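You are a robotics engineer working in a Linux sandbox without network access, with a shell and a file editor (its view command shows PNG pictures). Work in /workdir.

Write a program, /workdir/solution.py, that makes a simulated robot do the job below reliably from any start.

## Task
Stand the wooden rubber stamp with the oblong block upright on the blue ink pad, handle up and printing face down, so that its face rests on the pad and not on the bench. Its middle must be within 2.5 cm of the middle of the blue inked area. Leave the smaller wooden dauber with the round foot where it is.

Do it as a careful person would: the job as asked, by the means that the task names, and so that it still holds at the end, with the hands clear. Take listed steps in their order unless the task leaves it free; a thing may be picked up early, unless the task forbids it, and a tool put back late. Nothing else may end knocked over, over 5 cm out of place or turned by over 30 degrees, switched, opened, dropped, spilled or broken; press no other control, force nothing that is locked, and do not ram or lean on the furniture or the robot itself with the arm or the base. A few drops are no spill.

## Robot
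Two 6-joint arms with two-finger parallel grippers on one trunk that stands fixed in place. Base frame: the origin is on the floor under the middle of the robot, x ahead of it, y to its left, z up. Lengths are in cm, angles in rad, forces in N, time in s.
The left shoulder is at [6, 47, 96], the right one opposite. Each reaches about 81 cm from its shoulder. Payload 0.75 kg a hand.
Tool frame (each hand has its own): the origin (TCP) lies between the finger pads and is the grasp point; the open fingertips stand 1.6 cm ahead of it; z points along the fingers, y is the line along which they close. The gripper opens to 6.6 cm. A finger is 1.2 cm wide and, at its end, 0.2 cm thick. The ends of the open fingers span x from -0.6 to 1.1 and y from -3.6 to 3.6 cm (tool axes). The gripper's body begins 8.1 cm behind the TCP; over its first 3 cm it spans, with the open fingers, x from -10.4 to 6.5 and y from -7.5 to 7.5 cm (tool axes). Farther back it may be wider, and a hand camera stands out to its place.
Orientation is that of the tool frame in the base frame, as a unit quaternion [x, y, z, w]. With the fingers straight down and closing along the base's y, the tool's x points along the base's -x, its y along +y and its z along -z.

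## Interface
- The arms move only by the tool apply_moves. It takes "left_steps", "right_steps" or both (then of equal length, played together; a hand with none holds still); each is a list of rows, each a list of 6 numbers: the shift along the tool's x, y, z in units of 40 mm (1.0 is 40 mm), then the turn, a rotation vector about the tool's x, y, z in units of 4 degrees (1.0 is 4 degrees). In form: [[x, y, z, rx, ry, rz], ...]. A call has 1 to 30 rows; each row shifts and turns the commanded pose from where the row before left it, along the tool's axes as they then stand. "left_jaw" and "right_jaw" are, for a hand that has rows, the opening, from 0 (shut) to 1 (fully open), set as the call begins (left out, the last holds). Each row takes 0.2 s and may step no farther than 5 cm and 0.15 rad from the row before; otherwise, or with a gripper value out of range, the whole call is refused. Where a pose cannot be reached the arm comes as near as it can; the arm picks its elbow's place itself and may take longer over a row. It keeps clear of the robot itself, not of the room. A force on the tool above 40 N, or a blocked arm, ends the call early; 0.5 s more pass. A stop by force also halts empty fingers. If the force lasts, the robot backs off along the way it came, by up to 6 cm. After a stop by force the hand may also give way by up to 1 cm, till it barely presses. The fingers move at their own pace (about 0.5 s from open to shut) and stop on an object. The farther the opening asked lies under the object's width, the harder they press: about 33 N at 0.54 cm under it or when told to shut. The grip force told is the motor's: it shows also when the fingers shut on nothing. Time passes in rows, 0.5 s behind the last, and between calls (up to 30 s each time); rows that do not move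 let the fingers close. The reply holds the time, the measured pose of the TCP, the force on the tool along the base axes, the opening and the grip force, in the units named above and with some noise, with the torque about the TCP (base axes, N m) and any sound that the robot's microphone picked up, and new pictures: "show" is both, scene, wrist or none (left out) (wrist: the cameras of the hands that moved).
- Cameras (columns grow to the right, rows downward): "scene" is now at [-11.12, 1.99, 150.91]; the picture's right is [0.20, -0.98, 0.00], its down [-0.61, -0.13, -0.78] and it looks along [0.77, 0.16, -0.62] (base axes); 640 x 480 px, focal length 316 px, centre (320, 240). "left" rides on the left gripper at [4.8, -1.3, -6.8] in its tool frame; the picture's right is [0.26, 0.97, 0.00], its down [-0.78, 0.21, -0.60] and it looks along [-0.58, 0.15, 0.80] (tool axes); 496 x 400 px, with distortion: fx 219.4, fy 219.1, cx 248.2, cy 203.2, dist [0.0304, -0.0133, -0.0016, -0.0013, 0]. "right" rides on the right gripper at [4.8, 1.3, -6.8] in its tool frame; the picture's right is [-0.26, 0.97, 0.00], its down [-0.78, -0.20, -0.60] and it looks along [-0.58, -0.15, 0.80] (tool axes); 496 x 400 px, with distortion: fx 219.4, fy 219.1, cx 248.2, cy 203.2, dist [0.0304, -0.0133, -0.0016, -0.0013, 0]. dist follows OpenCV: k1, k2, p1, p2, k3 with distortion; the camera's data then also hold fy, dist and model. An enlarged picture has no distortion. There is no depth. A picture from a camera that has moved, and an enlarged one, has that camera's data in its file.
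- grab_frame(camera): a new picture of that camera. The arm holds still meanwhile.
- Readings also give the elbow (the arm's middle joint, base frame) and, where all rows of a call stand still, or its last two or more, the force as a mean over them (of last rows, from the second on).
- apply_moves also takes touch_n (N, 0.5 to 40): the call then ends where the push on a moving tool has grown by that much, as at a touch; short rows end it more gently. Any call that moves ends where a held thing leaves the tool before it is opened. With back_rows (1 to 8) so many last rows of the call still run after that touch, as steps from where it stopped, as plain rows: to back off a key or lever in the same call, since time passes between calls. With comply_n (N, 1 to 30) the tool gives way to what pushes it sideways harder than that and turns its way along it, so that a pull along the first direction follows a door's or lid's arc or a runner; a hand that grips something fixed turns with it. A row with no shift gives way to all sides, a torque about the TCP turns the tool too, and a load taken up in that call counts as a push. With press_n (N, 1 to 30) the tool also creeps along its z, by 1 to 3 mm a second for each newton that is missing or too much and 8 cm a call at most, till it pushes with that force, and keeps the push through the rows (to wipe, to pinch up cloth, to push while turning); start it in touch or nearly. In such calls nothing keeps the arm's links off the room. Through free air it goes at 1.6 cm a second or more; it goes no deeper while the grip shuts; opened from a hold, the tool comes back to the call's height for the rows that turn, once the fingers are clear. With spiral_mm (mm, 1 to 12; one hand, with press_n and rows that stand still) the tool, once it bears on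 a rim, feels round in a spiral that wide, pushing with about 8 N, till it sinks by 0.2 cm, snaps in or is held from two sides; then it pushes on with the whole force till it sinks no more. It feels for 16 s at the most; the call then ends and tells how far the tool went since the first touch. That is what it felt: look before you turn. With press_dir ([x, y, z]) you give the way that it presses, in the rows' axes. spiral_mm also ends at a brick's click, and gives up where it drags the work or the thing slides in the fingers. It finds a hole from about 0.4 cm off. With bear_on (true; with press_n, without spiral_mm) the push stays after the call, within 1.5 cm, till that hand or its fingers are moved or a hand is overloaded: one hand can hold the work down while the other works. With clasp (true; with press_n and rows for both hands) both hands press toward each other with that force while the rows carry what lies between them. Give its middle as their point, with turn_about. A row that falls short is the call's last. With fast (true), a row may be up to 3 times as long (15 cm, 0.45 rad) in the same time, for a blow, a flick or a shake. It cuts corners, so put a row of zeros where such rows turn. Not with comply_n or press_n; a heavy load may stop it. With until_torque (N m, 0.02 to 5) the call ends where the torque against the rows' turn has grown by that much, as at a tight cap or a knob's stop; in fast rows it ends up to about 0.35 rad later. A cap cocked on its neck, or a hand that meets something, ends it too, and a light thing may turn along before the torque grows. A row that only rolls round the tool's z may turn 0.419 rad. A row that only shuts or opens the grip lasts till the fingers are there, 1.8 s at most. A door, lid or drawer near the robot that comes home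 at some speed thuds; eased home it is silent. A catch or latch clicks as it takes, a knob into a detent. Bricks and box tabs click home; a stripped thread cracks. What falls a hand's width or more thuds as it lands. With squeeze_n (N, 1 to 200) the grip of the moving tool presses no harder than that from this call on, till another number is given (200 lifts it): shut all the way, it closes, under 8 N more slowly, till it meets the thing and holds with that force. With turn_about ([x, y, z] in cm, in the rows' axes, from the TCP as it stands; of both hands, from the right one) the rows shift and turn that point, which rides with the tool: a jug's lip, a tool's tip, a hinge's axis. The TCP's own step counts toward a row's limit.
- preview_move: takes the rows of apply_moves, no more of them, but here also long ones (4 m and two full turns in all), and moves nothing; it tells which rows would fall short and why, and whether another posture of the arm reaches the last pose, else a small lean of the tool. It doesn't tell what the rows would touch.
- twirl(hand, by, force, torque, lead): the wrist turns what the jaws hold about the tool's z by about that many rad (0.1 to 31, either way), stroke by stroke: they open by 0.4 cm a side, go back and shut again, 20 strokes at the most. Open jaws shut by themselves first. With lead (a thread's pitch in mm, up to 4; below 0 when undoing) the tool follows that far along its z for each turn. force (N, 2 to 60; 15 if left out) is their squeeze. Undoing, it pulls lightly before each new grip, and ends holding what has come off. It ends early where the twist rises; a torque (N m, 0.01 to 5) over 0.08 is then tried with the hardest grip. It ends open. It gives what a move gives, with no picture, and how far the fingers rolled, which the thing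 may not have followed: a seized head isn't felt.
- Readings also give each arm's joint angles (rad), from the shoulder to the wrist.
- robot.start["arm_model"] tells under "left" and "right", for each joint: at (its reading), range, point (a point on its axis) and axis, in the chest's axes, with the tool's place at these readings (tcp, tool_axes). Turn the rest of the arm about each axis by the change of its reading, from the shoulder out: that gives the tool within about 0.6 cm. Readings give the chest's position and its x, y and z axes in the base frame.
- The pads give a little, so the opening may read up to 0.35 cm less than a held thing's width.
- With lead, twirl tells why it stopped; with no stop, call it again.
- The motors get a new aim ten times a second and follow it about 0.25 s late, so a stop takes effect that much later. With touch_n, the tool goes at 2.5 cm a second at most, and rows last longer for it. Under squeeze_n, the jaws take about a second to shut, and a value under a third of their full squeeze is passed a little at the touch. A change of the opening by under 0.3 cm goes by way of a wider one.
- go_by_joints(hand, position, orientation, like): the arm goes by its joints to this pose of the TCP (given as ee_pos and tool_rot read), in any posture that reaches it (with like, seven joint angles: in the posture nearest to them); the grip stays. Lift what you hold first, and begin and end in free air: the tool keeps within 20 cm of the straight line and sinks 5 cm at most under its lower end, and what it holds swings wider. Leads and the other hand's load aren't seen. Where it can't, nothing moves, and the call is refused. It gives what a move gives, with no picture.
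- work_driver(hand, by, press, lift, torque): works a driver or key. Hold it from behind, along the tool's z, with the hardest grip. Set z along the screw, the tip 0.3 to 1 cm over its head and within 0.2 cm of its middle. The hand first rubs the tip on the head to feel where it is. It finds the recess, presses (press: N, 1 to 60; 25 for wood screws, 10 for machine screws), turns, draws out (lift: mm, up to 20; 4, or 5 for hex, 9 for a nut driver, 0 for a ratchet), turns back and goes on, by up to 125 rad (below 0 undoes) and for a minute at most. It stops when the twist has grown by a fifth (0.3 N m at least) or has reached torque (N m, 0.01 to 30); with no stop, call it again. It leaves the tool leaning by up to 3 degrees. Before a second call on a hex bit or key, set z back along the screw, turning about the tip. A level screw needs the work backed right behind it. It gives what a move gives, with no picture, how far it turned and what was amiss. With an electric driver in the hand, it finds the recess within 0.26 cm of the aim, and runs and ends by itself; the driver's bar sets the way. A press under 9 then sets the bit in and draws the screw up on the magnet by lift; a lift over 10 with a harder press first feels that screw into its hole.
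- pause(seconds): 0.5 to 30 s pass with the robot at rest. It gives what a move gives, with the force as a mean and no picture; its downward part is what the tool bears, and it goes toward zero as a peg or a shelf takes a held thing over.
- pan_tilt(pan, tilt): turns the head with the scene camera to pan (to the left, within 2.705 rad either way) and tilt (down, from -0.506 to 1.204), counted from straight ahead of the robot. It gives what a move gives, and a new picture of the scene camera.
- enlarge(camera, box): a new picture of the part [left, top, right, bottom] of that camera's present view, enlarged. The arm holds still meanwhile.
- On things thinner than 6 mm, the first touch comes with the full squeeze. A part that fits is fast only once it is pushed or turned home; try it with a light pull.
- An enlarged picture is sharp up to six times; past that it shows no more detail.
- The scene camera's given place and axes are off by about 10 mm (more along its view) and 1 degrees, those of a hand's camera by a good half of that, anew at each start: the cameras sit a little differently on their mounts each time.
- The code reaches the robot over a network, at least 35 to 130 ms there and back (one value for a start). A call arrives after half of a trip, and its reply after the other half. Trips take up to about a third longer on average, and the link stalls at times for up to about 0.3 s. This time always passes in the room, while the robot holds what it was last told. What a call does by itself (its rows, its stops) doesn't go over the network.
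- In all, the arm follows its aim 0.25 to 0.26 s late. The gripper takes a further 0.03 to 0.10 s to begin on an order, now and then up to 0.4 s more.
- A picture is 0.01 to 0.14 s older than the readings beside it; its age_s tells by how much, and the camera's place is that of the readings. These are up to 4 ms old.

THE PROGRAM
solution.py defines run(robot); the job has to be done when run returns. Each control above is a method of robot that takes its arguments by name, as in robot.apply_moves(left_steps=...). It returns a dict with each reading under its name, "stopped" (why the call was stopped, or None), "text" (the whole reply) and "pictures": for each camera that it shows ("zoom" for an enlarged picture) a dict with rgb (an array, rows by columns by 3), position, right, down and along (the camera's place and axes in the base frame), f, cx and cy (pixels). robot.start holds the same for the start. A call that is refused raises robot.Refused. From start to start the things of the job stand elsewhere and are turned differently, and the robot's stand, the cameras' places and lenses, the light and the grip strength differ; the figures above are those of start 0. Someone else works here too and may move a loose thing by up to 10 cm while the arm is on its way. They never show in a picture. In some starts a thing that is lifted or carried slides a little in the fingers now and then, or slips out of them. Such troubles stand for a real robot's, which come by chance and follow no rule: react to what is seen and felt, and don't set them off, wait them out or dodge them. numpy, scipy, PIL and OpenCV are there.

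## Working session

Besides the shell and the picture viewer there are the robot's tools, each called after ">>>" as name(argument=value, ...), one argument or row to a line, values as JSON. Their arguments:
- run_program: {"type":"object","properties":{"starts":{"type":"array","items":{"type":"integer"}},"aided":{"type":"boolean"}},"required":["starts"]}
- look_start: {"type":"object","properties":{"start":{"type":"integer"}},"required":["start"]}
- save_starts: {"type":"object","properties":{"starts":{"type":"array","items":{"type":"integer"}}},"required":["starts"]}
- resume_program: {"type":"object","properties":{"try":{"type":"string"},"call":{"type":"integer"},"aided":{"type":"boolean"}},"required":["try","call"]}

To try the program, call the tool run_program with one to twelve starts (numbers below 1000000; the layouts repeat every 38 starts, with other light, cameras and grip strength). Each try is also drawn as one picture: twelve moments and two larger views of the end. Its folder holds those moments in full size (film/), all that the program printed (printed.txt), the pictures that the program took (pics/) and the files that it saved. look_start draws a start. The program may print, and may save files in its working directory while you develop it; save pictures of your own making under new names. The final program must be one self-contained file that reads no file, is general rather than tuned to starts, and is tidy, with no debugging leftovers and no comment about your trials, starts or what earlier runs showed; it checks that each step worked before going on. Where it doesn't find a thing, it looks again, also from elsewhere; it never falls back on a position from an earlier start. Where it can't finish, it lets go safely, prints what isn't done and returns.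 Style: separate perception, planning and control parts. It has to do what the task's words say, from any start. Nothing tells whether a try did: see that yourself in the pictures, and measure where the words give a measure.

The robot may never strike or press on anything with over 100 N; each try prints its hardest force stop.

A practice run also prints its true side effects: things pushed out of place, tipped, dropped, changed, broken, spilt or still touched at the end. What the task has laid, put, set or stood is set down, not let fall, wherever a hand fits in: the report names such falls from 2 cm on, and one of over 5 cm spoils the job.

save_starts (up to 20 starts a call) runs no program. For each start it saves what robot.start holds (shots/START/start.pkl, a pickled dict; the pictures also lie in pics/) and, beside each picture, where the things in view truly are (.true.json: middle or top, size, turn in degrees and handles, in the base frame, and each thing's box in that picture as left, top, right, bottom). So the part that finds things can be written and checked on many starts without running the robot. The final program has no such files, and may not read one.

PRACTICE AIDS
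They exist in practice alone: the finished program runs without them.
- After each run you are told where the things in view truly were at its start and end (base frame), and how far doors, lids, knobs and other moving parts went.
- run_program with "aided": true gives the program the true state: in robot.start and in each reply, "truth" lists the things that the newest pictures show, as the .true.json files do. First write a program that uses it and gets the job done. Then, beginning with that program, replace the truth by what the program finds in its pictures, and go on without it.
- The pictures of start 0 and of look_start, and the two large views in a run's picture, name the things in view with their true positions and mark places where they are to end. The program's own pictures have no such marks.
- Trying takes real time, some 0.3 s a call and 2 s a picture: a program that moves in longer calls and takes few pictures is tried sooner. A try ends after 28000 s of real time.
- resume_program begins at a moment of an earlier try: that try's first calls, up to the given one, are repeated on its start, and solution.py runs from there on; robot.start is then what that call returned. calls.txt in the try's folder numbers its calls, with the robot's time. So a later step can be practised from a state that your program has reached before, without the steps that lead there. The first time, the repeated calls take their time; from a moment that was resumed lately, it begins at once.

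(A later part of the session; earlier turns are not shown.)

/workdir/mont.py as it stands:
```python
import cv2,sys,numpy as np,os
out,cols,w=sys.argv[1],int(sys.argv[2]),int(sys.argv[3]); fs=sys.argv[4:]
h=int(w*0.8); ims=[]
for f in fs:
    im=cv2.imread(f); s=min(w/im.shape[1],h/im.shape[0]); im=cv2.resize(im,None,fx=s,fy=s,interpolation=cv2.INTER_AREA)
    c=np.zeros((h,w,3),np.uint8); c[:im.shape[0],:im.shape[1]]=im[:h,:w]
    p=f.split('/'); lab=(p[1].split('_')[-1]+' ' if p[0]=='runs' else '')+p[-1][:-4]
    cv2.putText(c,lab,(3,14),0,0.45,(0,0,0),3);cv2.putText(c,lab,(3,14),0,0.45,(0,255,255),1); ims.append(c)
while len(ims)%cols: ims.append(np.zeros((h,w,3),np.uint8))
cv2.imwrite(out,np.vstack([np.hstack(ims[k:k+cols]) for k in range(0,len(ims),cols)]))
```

View /workdir/runs/033_start513/film.png

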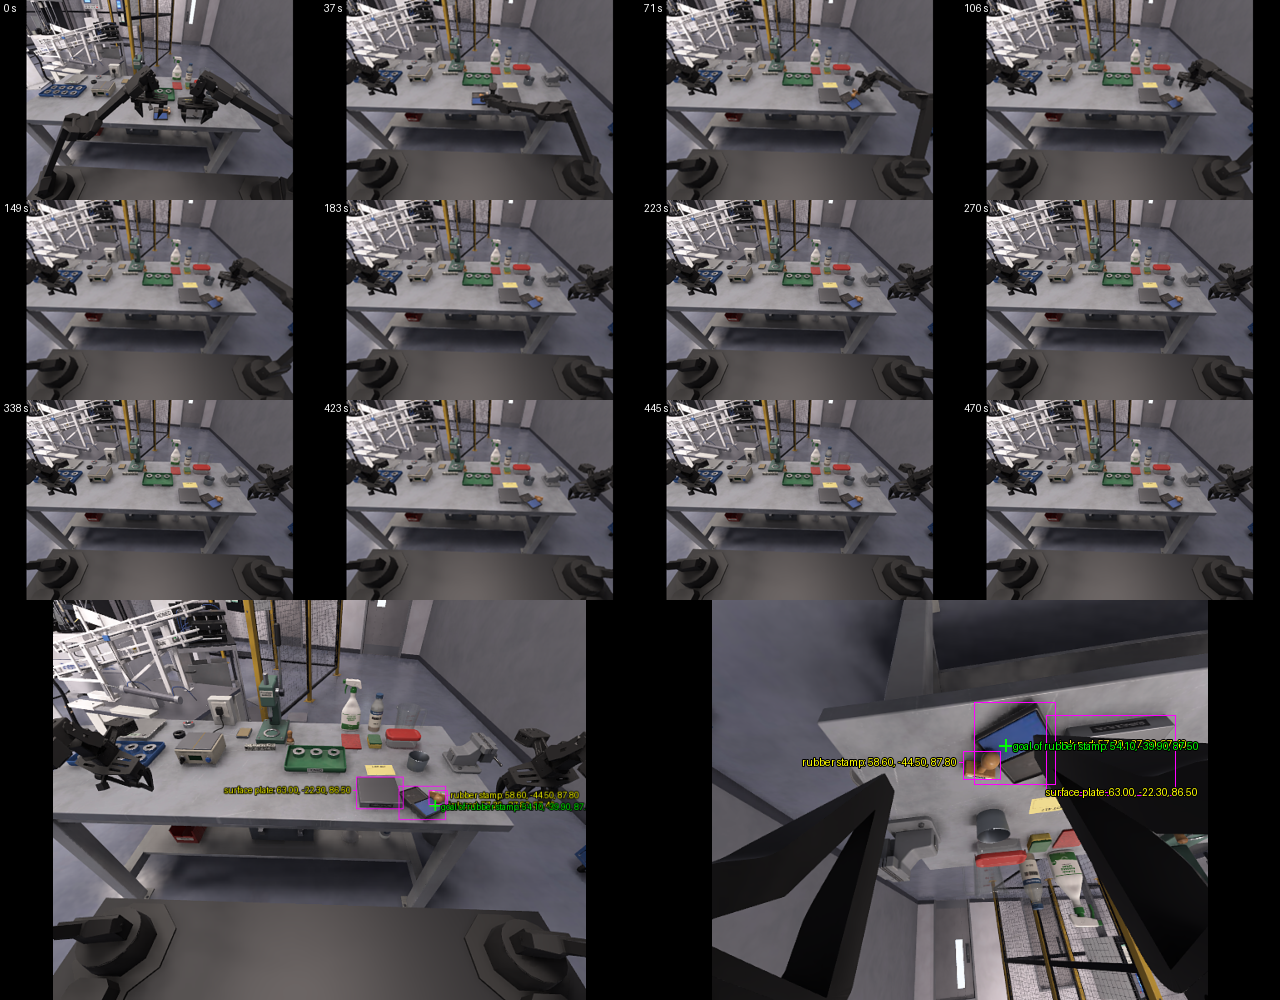

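```bash
cd /workdir && cut -c1-220 runs/033_start513/calls.txt | head -120; ls runs/033_start513/pics | grep png | head -80; ls runs/033_start513/film
```

```text
1 0.9 s go_by_joints
2 6.1 s apply_moves
3 6.2 s grab_frame
4 8.8 s apply_moves
5 8.8 s grab_frame
6 10.5 s apply_moves
7 11.3 s go_by_joints
8 15.4 s apply_moves
9 15.5 s grab_frame
10 18.1 s apply_moves
11 18.2 s grab_frame
12 19.8 s apply_moves
13 21.0 s pan_tilt
14 21.1 s enlarge
15 21.2 s enlarge
16 21.3 s enlarge
17 21.5 s enlarge
18 31.3 s apply_moves
19 32.5 s apply_moves
20 32.6 s grab_frame
21 34.9 s apply_moves
22 37.4 s apply_moves
23 37.5 s grab_frame
24 39.4 s apply_moves
25 39.5 s grab_frame
26 40.8 s apply_moves
27 40.9 s grab_frame
28 47.1 s apply_moves
29 48.9 s apply_moves
30 50.5 s apply_moves
31 50.6 s grab_frame
32 54.2 s apply_moves
33 54.3 s grab_frame
34 57.7 s apply_moves
35 57.8 s grab_frame
36 61.2 s apply_moves
37 61.2 s grab_frame
38 64.3 s apply_moves
39 64.4 s grab_frame
40 71.1 s apply_moves
41 71.2 s grab_frame
42 74.3 s apply_moves
43 74.4 s grab_frame
44 76.8 s apply_moves
45 78.3 s apply_moves
46 79.5 s apply_moves
47 80.7 s apply_moves
48 81.9 s apply_moves
49 83.1 s apply_moves
50 84.3 s apply_moves
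51 85.5 s apply_moves
52 86.6 s apply_moves
53 88.2 s apply_moves
54 89.8 s apply_moves
55 92.0 s apply_moves
56 96.6 s apply_moves
57 97.7 s pan_tilt
58 97.7 s enlarge
59 97.8 s enlarge
60 98.0 s enlarge
61 98.2 s enlarge
62 105.6 s apply_moves
63 105.7 s grab_frame
64 107.1 s apply_moves
65 108.7 s apply_moves
66 110.9 s apply_moves
67 114.9 s apply_moves
68 116.0 s pan_tilt
69 116.0 s enlarge
70 116.1 s enlarge
71 116.3 s enlarge
72 116.5 s enlarge
73 126.6 s apply_moves
74 128.0 s apply_moves
75 128.0 s grab_frame
76 129.5 s apply_moves
77 131.1 s apply_moves
78 133.1 s apply_moves
79 139.5 s apply_moves
80 140.6 s pan_tilt
81 140.6 s enlarge
82 140.7 s enlarge
83 141.0 s enlarge
84 141.2 s enlarge
85 148.5 s apply_moves
86 148.6 s grab_frame
87 150.0 s apply_moves
88 151.6 s apply_moves
89 153.8 s apply_moves
90 157.8 s apply_moves
91 158.9 s pan_tilt
92 159.0 s enlarge
93 159.1 s enlarge
94 159.2 s enlarge
95 159.4 s enlarge
96 169.9 s apply_moves
97 171.3 s apply_moves
98 171.4 s grab_frame
99 172.8 s apply_moves
100 174.4 s apply_moves
101 176.4 s apply_moves
102 182.8 s apply_moves
103 183.9 s pan_tilt
104 183.9 s enlarge
105 184.0 s enlarge
106 184.2 s enlarge
107 184.4 s enlarge
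108 194.0 s apply_moves
109 194.1 s grab_frame
110 195.6 s apply_moves
111 197.2 s apply_moves
112 199.3 s apply_moves
113 205.2 s apply_moves
114 206.2 s pan_tilt
115 206.3 s enlarge
116 206.4 s enlarge
117 206.5 s enlarge
118 206.7 s enlarge
119 213.3 s apply_moves
120 213.4 s grab_frame
000_left.png
000_right.png
000_scene.png
004_left.png
006_left.png
011_right.png
014_right.png
016_scene.png
017_zoom.png
018_zoom.png
019_zoom.png
020_zoom.png
024_right.png
028_right.png
030_right.png
032_right.png
037_right.png
040_right.png
042_right.png
045_right.png
047_right.png
050_right.png
052_right.png
070_scene.png
071_zoom.png
072_zoom.png
073_zoom.png
074_zoom.png
077_right.png
083_scene.png
084_zoom.png
085_zoom.png
086_zoom.png
087_zoom.png
091_right.png
097_scene.png
098_zoom.png
099_zoom.png
100_zoom.png
101_zoom.png
104_right.png
110_scene.png
111_zoom.png
112_zoom.png
113_zoom.png
114_zoom.png
118_right.png
124_scene.png
125_zoom.png
126_zoom.png
127_zoom.png
128_zoom.png
131_right.png
137_scene.png
138_zoom.png
139_zoom.png
140_zoom.png
141_zoom.png
143_right.png
149_scene.png
150_zoom.png
151_zoom.png
152_zoom.png
153_zoom.png
156_right.png
162_scene.png
163_zoom.png
164_zoom.png
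165_zoom.png
166_zoom.png
168_right.png
175_scene.png
176_zoom.png
177_zoom.png
178_zoom.png
179_zoom.png
181_right.png
187_scene.png
188_zoom.png
189_zoom.png
00_0s.png
01_37s.png
02_71s.png
03_106s.png
04_149s.png
05_183s.png
06_223s.png
07_270s.png
08_338s.png
09_423s.png
10_445s.png
11_470s.png
```

```bash
cd /workdir && cat src/4_control.py
```

```text
# ======================================================================================
# Control
# ======================================================================================

# How far each joint comes to rest from its command, when it last moved down and up.
FRICTION_LAG = np.array([[0.003, 0.034, 0.002, 0.002, 0.012, 0.002],
                         [-0.003, -0.002, -0.012, -0.002, 0.002, -0.002]])
MILD_STOP = 45
EMPTY_OPENING = 0.8
LEAST_MATCH = 0.62
HOVER = (10.0, 1.0)  # back along the fingers and up
APPROACH = ((3.0, 2.0, 0.7), (0.8, 0.9, 0.45), (0.0, 0.0, 0.35))  # back, up and tolerance
MOST_ROUNDS, MOST_TOUCH_UPS, MOST_DEAD_ENDS = 18, 2, 4


class Setback(Exception):
    """A step did not work out, so the bench has to be looked at anew."""


class PadMissed(Setback):
    """The hand did not see the pad where the head had seen it."""


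class Arm:
    """Moves one arm through postures, making up for the friction in its joints."""

    def __init__(self, robot, side):
        self.robot, self.side = robot, side
        self.mirror = np.where([1, 0, 0, 1, 0, 1], -SIDES[side], 1)
        self.read(robot.start)
        self.command, self.aim = self.reading, self.joints
        self.lag, self.way = FRICTION_LAG.copy(), np.zeros(6, int)
        self.slack = Slack()
        self.mount = inv(self.reading) @ camera_pose(robot.start["pictures"][side])

    def read(self, reply):
        self.reading = pose(Rotation.from_quat(reply[f"{self.side}_tool_rot"]).as_matrix(),
                            reply[f"{self.side}_ee_pos"])
        self.joints = np.delete(reply[f"{self.side}_joint angles"], 2) * self.mirror
        self.opening = reply[f"{self.side}_gripper_width"]
        if reply.get("stopped"):
            self.command, self.aim = self.reading, self.joints

    @property
    def tool(self):
        return self.slack.as_seen(self.reading)

    def anchor(self):
        """Tell the arm outright to stay where it is, so that the rows which follow start from a known pose."""
        aim = posture(self.side, self.reading) - FRICTION_LAG.mean(axis=0)
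        tool = tool_pose(self.side, aim)
        with suppress(self.robot.Refused):
            reply = self.robot.go_by_joints(hand=self.side, position=tool[:3, 3].tolist(),
                                            orientation=Rotation.from_matrix(tool[:3, :3]).as_quat().tolist(),
                                            like=np.insert(aim * self.mirror, 2, 0).tolist())
            self.command, self.aim = tool, aim
            self.read(reply)

    def send(self, aims, opening=None):
        """Lead the commanded joints through the aims; False if a mild force stop or a limit cut that short."""
        frames = [self.command]
        for aim in aims + aims[-1:]:
            frames += waypoints(frames[-1], tool_pose(self.side, aim), 4.5, 0.14)
        changes = [inv(before) @ after for before, after in zip(frames, frames[1:])]
        rows = [np.r_[change[:3, 3] / 4, rotvec_of(change[:3, :3]) / (4 * DEG)].tolist() for change in changes]
        jaw = {} if opening is None else {f"{self.side}_jaw": opening / FULL_OPENING}
        for first in range(0, len(rows), 30):
            try:
                reply = self.robot.apply_moves(**{f"{self.side}_steps": rows[first:first + 30]}, **jaw)
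            except self.robot.Refused as refusal:
                self.command = frames[first]
                raise Setback(f"a move was refused ({refusal})") from refusal
            self.read(reply)
            if reply["stopped"]:
                self.anchor()
                force = re.search(r"limit at (\d+) N", reply["stopped"])
                if force and int(force[1]) <= MILD_STOP:
                    return False
                raise Setback(reply["stopped"])
            short = re.search(r"out of reach.*?rows? (\d+)", reply["text"])
            if short:
                self.command = frames[first + int(short[1]) - 1]
                self.anchor()
                return False
        self.command, self.aim = frames[-1], aims[-1]
        return True

    def aims_for(self, postures):
        aims, last = [], self.joints
        for joints in postures:
            moves = np.abs(joints - last) > 0.001
            self.way, last = np.where(moves, joints > last, self.way), np.where(moves, joints, last)
            aims.append(joints - self.lag[self.way, range(6)])
        return aims

    def play(self, postures, opening=None):
        """Go through the postures. Near full stretch, friction alone trips the force stop,
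        so the move goes on after a mild stop for as long as the arm gets anywhere."""
        stalls = 0
        for _ in range(25):
            before = self.joints
            if self.send(self.aims_for(postures), opening):
                self.lag[self.way, range(6)] = self.joints - self.aim
                self.lag = np.clip(self.lag, FRICTION_LAG - 0.022, FRICTION_LAG + 0.022)
                return
            stalls = stalls + 1 if norm(self.joints - before) < 0.008 else 0
            if stalls > 3:
                break
            postures = postures[np.argmin(norm(postures - self.joints, axis=1)) + 1:] or postures[-1:]
        raise Setback("something holds the arm back")

    def glide(self, tool, step=0.6):
        self.play([posture(self.side, self.slack.as_read(frame)) for frame in waypoints(self.tool, tool, step, 0.06)])

    def rise(self, height):
        """Lift the hand by the shoulder, whose friction may swallow much of the first go."""
        top = self.reading[2, 3] + height
        for _ in range(3):
            self.play([raised(self.side, self.joints, lift) for lift in np.linspace(0, height, int(height) + 3)[1:]])
            height = top - self.reading[2, 3]
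            if height < 0.7:
                return

    def creep(self, height):
        self.send([raised(self.side, self.aim, height * share) for share in (0.5, 1)])

    def set_opening(self, opening):
        if not any(self.send([self.aim] * 3, opening) for _ in range(3)):
            raise Setback("something holds the fingers back")

    def look(self):
        """What the hand's camera sees, in the tool frame, with the fingers masked."""
        reply = self.robot.grab_frame(camera=self.side)
        view = View(reply["pictures"][self.side], self.mount)
        view.hide(finger_parts(self.opening, whole=True), np.eye(4), 0.1)
        return view

    def hold_high(self, azimuth, dip, position):
        """Swing the open hand to a pose well above the bench, given as for the left arm."""
        sign = SIDES[self.side]
        tool = pose(hand_rotation(sign * azimuth * DEG, dip * DEG), np.multiply(position, (1, sign, 1)))
        for _ in range(2):
            with suppress(Setback):
                self.play(sweep(self.side, self.joints, posture(self.side, tool)), FULL_OPENING)
                return

    def park(self):
        self.hold_high(-10, 70, (36, 48, 110))

    def calibrate(self):
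        """Find how the camera sits on the hand, from the fingers against changing backgrounds."""
        views = [View(self.robot.start["pictures"][self.side], self.mount)]
        for azimuth, dip, x, y in ((-25, 78, 42, 32), (-10, 70, 38, 46), (-30, 85, 48, 26), (-5, 80, 48, 40),
                                   (0, 88, 50, 50), (-45, 75, 46, 20)):
            self.hold_high(azimuth, dip, (x, y, 110))
            views.append(self.look())
            mount = calibrate_mount(views) if len(views) > 2 else None
            if mount is not None:
                self.mount = mount
                return


class Surveyor:
    """Finds the pad and the stamp with the head, or else from above with a hand."""

    def __init__(self, robot, arms):
        self.robot, self.arms = robot, arms

    def survey(self):
        for pan in (0.03, 0.45, -0.35):
            scene = self.study("scene", self.robot.pan_tilt(pan=pan, tilt=0.75))
            if scene:
                return scene
        for side, arm in self.arms.items():
            arm.hold_high(-20, 88, (48, 26, 112))
            scene = self.study(side, self.robot.grab_frame(camera=side))
            arm.park()
            if scene:
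                return scene
        return None

    def study(self, camera, reply):
        picture = reply["pictures"][camera]
        lens = Lens(picture, camera_pose(picture))

        def enlarged(middle, share):
            half = lens.size * np.clip(share, 1 / 6, 1) / 2
            middle = np.clip(middle, half, lens.size - half)
            corners = [int(round(edge)) for edge in (*(middle - half), *(middle + half))]
            return self.robot.enlarge(camera=camera, box=corners)["pictures"]["zoom"]

        def find(spots, locate):
            found = best([])
            for spot in spots:
                close = enlarged(lens.project(spot), 28 * lens.pixels_per_cm(spot) / lens.size[0])
                found = best([found, locate(View(close, lens.frame, wide.cast), spot)])
                if found.match > 0.8:
                    break
            return found.frame if found.match > LEAST_MATCH else None

        if camera == "scene":
            picture = side_by_side(*(enlarged(lens.size * (across, 0.5), 0.5) for across in (0.25, 0.75)))
        wide = View(picture, lens.frame)
        pad = find(candidate_spots(wide, wide.ink(), ROUGH_BENCH_HEIGHT + INK_HEIGHT, 4, 80), locate_pad)
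        if pad is None:
            return None
        stamp = find(candidate_spots(wide, wide.wood(), pad[2, 3] + 0.5, 5, 50),
                     lambda view, spot: locate_stamp(view, spot, pad))
        if stamp is None:
            return None
        bench = BenchMap(wide, pad, stamp)
        return Scene(pad, bench.on_top(stamp, lens.frame[:3, 3]), bench)


class Transfer:
    """One leg: take the stamp, carry it and set it down, checking each step by sight and feel."""

    def __init__(self, arms, planner, leg, failures, pad_confirmed):
        self.arms, self.planner, self.scene, self.leg = arms, planner, planner.scene, leg
        self.failures, self.pad_confirmed = failures, pad_confirmed
        self.held = None

    @property
    def arm(self):
        return self.arms[self.leg.side]

    def carry_out(self):
        self.hover()
        self.approach()
        self.take()
        self.set_down(self.carry())
        self.let_go()

    def grasp_pose(self, back, up):
        tool = self.scene.stamp @ self.leg.grasp.tool
        return shifted(tool, up * Z - back * tool[:3, 2])

    def sight(self, view, shape, mask, frame, anchor, shift, trust):
        """Correct the arm's slack from a thing in the hand's view; False if it isn't where it was."""
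        guess = inv(self.arm.tool) @ frame
        seen = track(view, shape, mask, guess, shift, 0.035 * shift)
        jump = norm(placed(seen.frame, anchor) - placed(guess, anchor))
        turned = twist(seen.frame, guess) > (16 + 6 * len(self.failures)) * DEG
        if seen.match < LEAST_MATCH or jump > 1.8 * shift or turned:
            return False
        self.arm.slack.learn(self.arm.reading, frame, seen.frame, anchor, trust)
        return True

    def sight_stamp(self, shift, trust):
        view = self.arm.look()
        if shift < 2:
            hide_case(view, *(inv(self.arm.tool) @ frame for frame in (self.scene.pad, self.scene.stamp)))
        if not self.sight(view, STAMP, view.wood(), self.scene.stamp, self.leg.grasp.pinch, shift, trust):
            raise Setback("the stamp is not where it was")

    def hover(self):
        """Look at the stamp from a hand's breadth away, and plan again with the slack so found."""
        for attempt in range(3):
            arm, hovering = self.arm, self.grasp_pose(*HOVER)
            arm.play(self.planner.route(arm.side, arm.joints, hovering), self.leg.grasp.opening)
            self.sight_stamp(3.2, 0.8)
            for other in self.arms.values():
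                other.slack.borrow(arm.slack)
            if attempt < 2:
                self.leg = self.planner.next_leg(self.failures, self.leg) or self.leg
            if self.arm is not arm:
                arm.park()
            elif norm(self.grasp_pose(*HOVER)[:3, 3] - hovering[:3, 3]) < 4:
                return

    def approach(self):
        self.arm.set_opening(self.leg.grasp.opening)
        for back, up, tolerance in APPROACH:
            target = self.grasp_pose(back, up)
            for attempt in range(4):
                self.arm.glide(target)
                self.sight_stamp(1.0 + 0.15 * back, 0.25 * up)
                miss = norm(self.arm.tool[:3, 3] - target[:3, 3])
                pinch = placed(inv(self.arm.tool) @ self.scene.stamp, self.leg.grasp.pinch)
                if miss < tolerance or (attempt and between_pads(pinch)):
                    break
            else:
                if miss > 2.5 * tolerance:
                    raise Setback("the hand does not get to the stamp")

    def take(self):
        self.arm.set_opening(0)
        if abs(self.arm.opening - self.leg.grasp.width + 0.15) > 0.55:
            raise Setback("the fingers missed the stamp")
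        self.held = inv(self.leg.grasp.grip)
        self.arm.rise(HEADWAY)

    def check_hold(self):
        """Measure how the stamp sits in the fingers; gives the view with the stamp masked."""
        view = self.arm.look()
        if self.arm.opening < EMPTY_OPENING:
            raise Setback("the stamp slipped out of the fingers")
        seen = track_held(view, self.held, self.leg.grasp.pinch)
        if seen.match < LEAST_MATCH:
            raise Setback("the stamp sits oddly in the fingers")
        self.held = seen.frame
        view.hide(STAMP.parts, self.held, 0.3)
        return view

    def haul(self, tool):
        """Carry the stamp a stretch toward the tool pose; True if that was the whole way."""
        route = self.planner.route(self.leg.side, self.arm.joints, tool, self.held)
        stretch = self.planner.safe_stretch(self.leg.side, route)
        self.arm.play(stretch)
        return len(stretch) == len(route)

    def sight_pad(self, view):
        """Correct the slack from the ink, unless too little of it is in view to tell its distance."""
        if ink_in_view(view, inv(self.arm.tool) @ self.scene.pad) < 0.33:
            return
        self.pad_confirmed |= self.sight(view, INK, view.ink(), self.scene.pad, np.zeros(3), 2.5, 0.7)
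        if not self.pad_confirmed:
            raise PadMissed("the hand does not see the pad where it was")

    def carry(self):
        """Bring the stamp over its place, till it hangs there as it is to rest; gives the tool's pose at rest.

        The slack changes with the posture, so the pad is sighted with the hand turned as it will be at the end.
        """
        standing = lean(self.scene.stamp) < 20 * DEG and self.scene.offset < 7
        near = sighted_from = self.arm.tool if standing else None  # A stamp on the pad has marked its place.
        placement, arrivals = None, 0
        for _ in range(40):
            view = self.check_hold()
            if arrivals and placement.on_pad and sighted_from is None:
                self.sight_pad(view)
                sighted_from, arrivals = placement.tool, 0
            placement = self.planner.placement_as_held(self.leg, self.held, near)
            if placement is None:
                raise Setback("no place is within reach with this hold")
            if sighted_from is not None and twist(sighted_from, placement.tool) > 45 * DEG:
                sighted_from = None
            near, target = placement.tool, shifted(placement.tool, 2.5 * Z)
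            if placement.on_pad and sighted_from is None:
                target = self.planner.pad_viewpoint(self.leg.side, placement, view)
            elif len(waypoints(self.arm.tool, target, 0.5 + 0.3 * arrivals, (4 + arrivals) * DEG)) == 1:
                return placement.tool
            arrivals = arrivals + 1 if self.haul(target) else 0
        raise Setback("the stamp does not get to its place")

    def set_down(self, tool):
        for height in (1.7, 1.1):
            self.arm.glide(shifted(tool, height * Z), 0.3)
        self.touch_down(tool[2, 3])

    def touch_down(self, height):
        """Sink in small steps till the stamp bears, which is expected with the tool at the height.

        A free hand hangs below its command. One that is borne stops following, and the command passes it.
        """
        arm, shortfall = self.arm, 0.0
        for _ in range(30):
            before, sag = arm.tool[2, 3], arm.command[2, 3] - arm.reading[2, 3]
            if (shortfall > 0.45 and sag < -0.2) or before < height - 2.5:
                break
            arm.creep(-max(0.3, 0.6 * (sag - 0.6)))
            shortfall = np.clip(shortfall + 0.26 - (before - arm.tool[2, 3]), 0, 0.5)
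        arm.creep(0.8)

    def let_go(self):
        arm = self.arm
        upright = self.held is not None and lean(arm.tool @ self.held) < 40 * DEG
        arm.set_opening(FULL_OPENING if upright else self.leg.grasp.opening)
        self.held = None
        arm.rise(2.5)
        arm.glide(shifted(arm.tool, 4 * Z - 4 * arm.tool[:3, 2]), 1.2)

    def break_off(self):
        """Put down what is held, on a bare spot if one is in reach, and lift the hand clear."""
        arm, grasp = self.arm, self.leg.grasp
        if self.held is not None and arm.opening > EMPTY_OPENING:
            spot = self.planner.placement(arm.side, grasp.grip, grasp.width, arm.tool, on_pad=(False,))
            with suppress(Setback):
                arm.rise(1.5)
                if spot:
                    arm.play(self.planner.route(arm.side, arm.joints, self.at_rest(spot.tool, 2.5), self.held))
            with suppress(Setback):
                self.set_down(self.at_rest(arm.tool))
        for _ in range(3):
            with suppress(Setback):
                self.let_go()
                return

    def at_rest(self, tool, air=0.0):
        """The tool pose, raised or lowered till the held stamp has so much air under it."""
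        air -= self.planner.clearance(placed(tool @ self.held, STAMP_POINTS), self.scene.bench.heights)
        return shifted(tool, air * Z)


class Job:
    """Looks, plans and moves the stamp by one leg, over and over till it stands where it should."""

    def __init__(self, robot):
        self.arms = {side: Arm(robot, side) for side in SIDES}
        self.slacks = {side: arm.slack for side, arm in self.arms.items()}
        self.surveyor = Surveyor(robot, self.arms)
        self.failures, self.dead_ends, self.pad_confirmed = [], 0, False

    def work(self):
        """Gives the scene as it was last seen."""
        for arm in self.arms.values():
            arm.anchor()
            arm.calibrate()
            arm.park()
        scene, touch_ups = self.surveyor.survey(), 0
        for _ in range(MOST_ROUNDS):
            if scene is None or scene.done or (scene.standing and touch_ups == MOST_TOUCH_UPS):
                break
            touch_ups += scene.standing
            transfer = self.plan(scene)
            if transfer is None:
                print("No grasp of the stamp is within reach.")
                break
            self.attempt(transfer)
            before, scene = scene, self.surveyor.survey()
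            unmoved = scene and norm(placed(scene.stamp, KNOB) - placed(before.stamp, KNOB)) < 1.5
            self.failures = self.failures + [transfer.leg] if unmoved else []
        return scene

    def plan(self, scene):
        """The next transfer. If none seems in reach, the head may have misjudged, so a hand goes to look."""
        while self.dead_ends <= MOST_DEAD_ENDS:
            planner = Planner(scene, self.slacks)
            leg = planner.next_leg(self.failures)
            if leg:
                return Transfer(self.arms, planner, leg, self.failures, self.pad_confirmed)
            self.dead_ends += 1
            for slack in self.slacks.values():
                slack.doubt += 2
        return None

    def attempt(self, transfer):
        try:
            transfer.carry_out()
        except Setback as setback:
            print(f"Starting over: {setback}.")
            transfer.break_off()
            self.pad_confirmed |= isinstance(setback, PadMissed)  # by the head, in the survey that follows
        transfer.arm.park()


def run(robot):
    scene = Job(robot).work()
    if scene is None:
        print("Not done: the stamp or the ink pad is nowhere to be seen.")
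    elif scene.standing:
        print(f"Done: the stamp stands on the pad, {scene.offset:.1f} cm from the middle of the ink.")
    else:
        print("Not done: the stamp could not be stood on the middle of the ink pad.")
```

```bash
cd /workdir && cd runs/033_start513/pics && python /workdir/mont.py /workdir/tmp/m513.png 4 480 020_zoom.png 024_right.png 028_right.png 030_right.png 032_right.png 037_right.png 040_right.png 042_right.png 045_right.png 047_right.png 050_right.png 052_right.png
```

```text
(no output)
```

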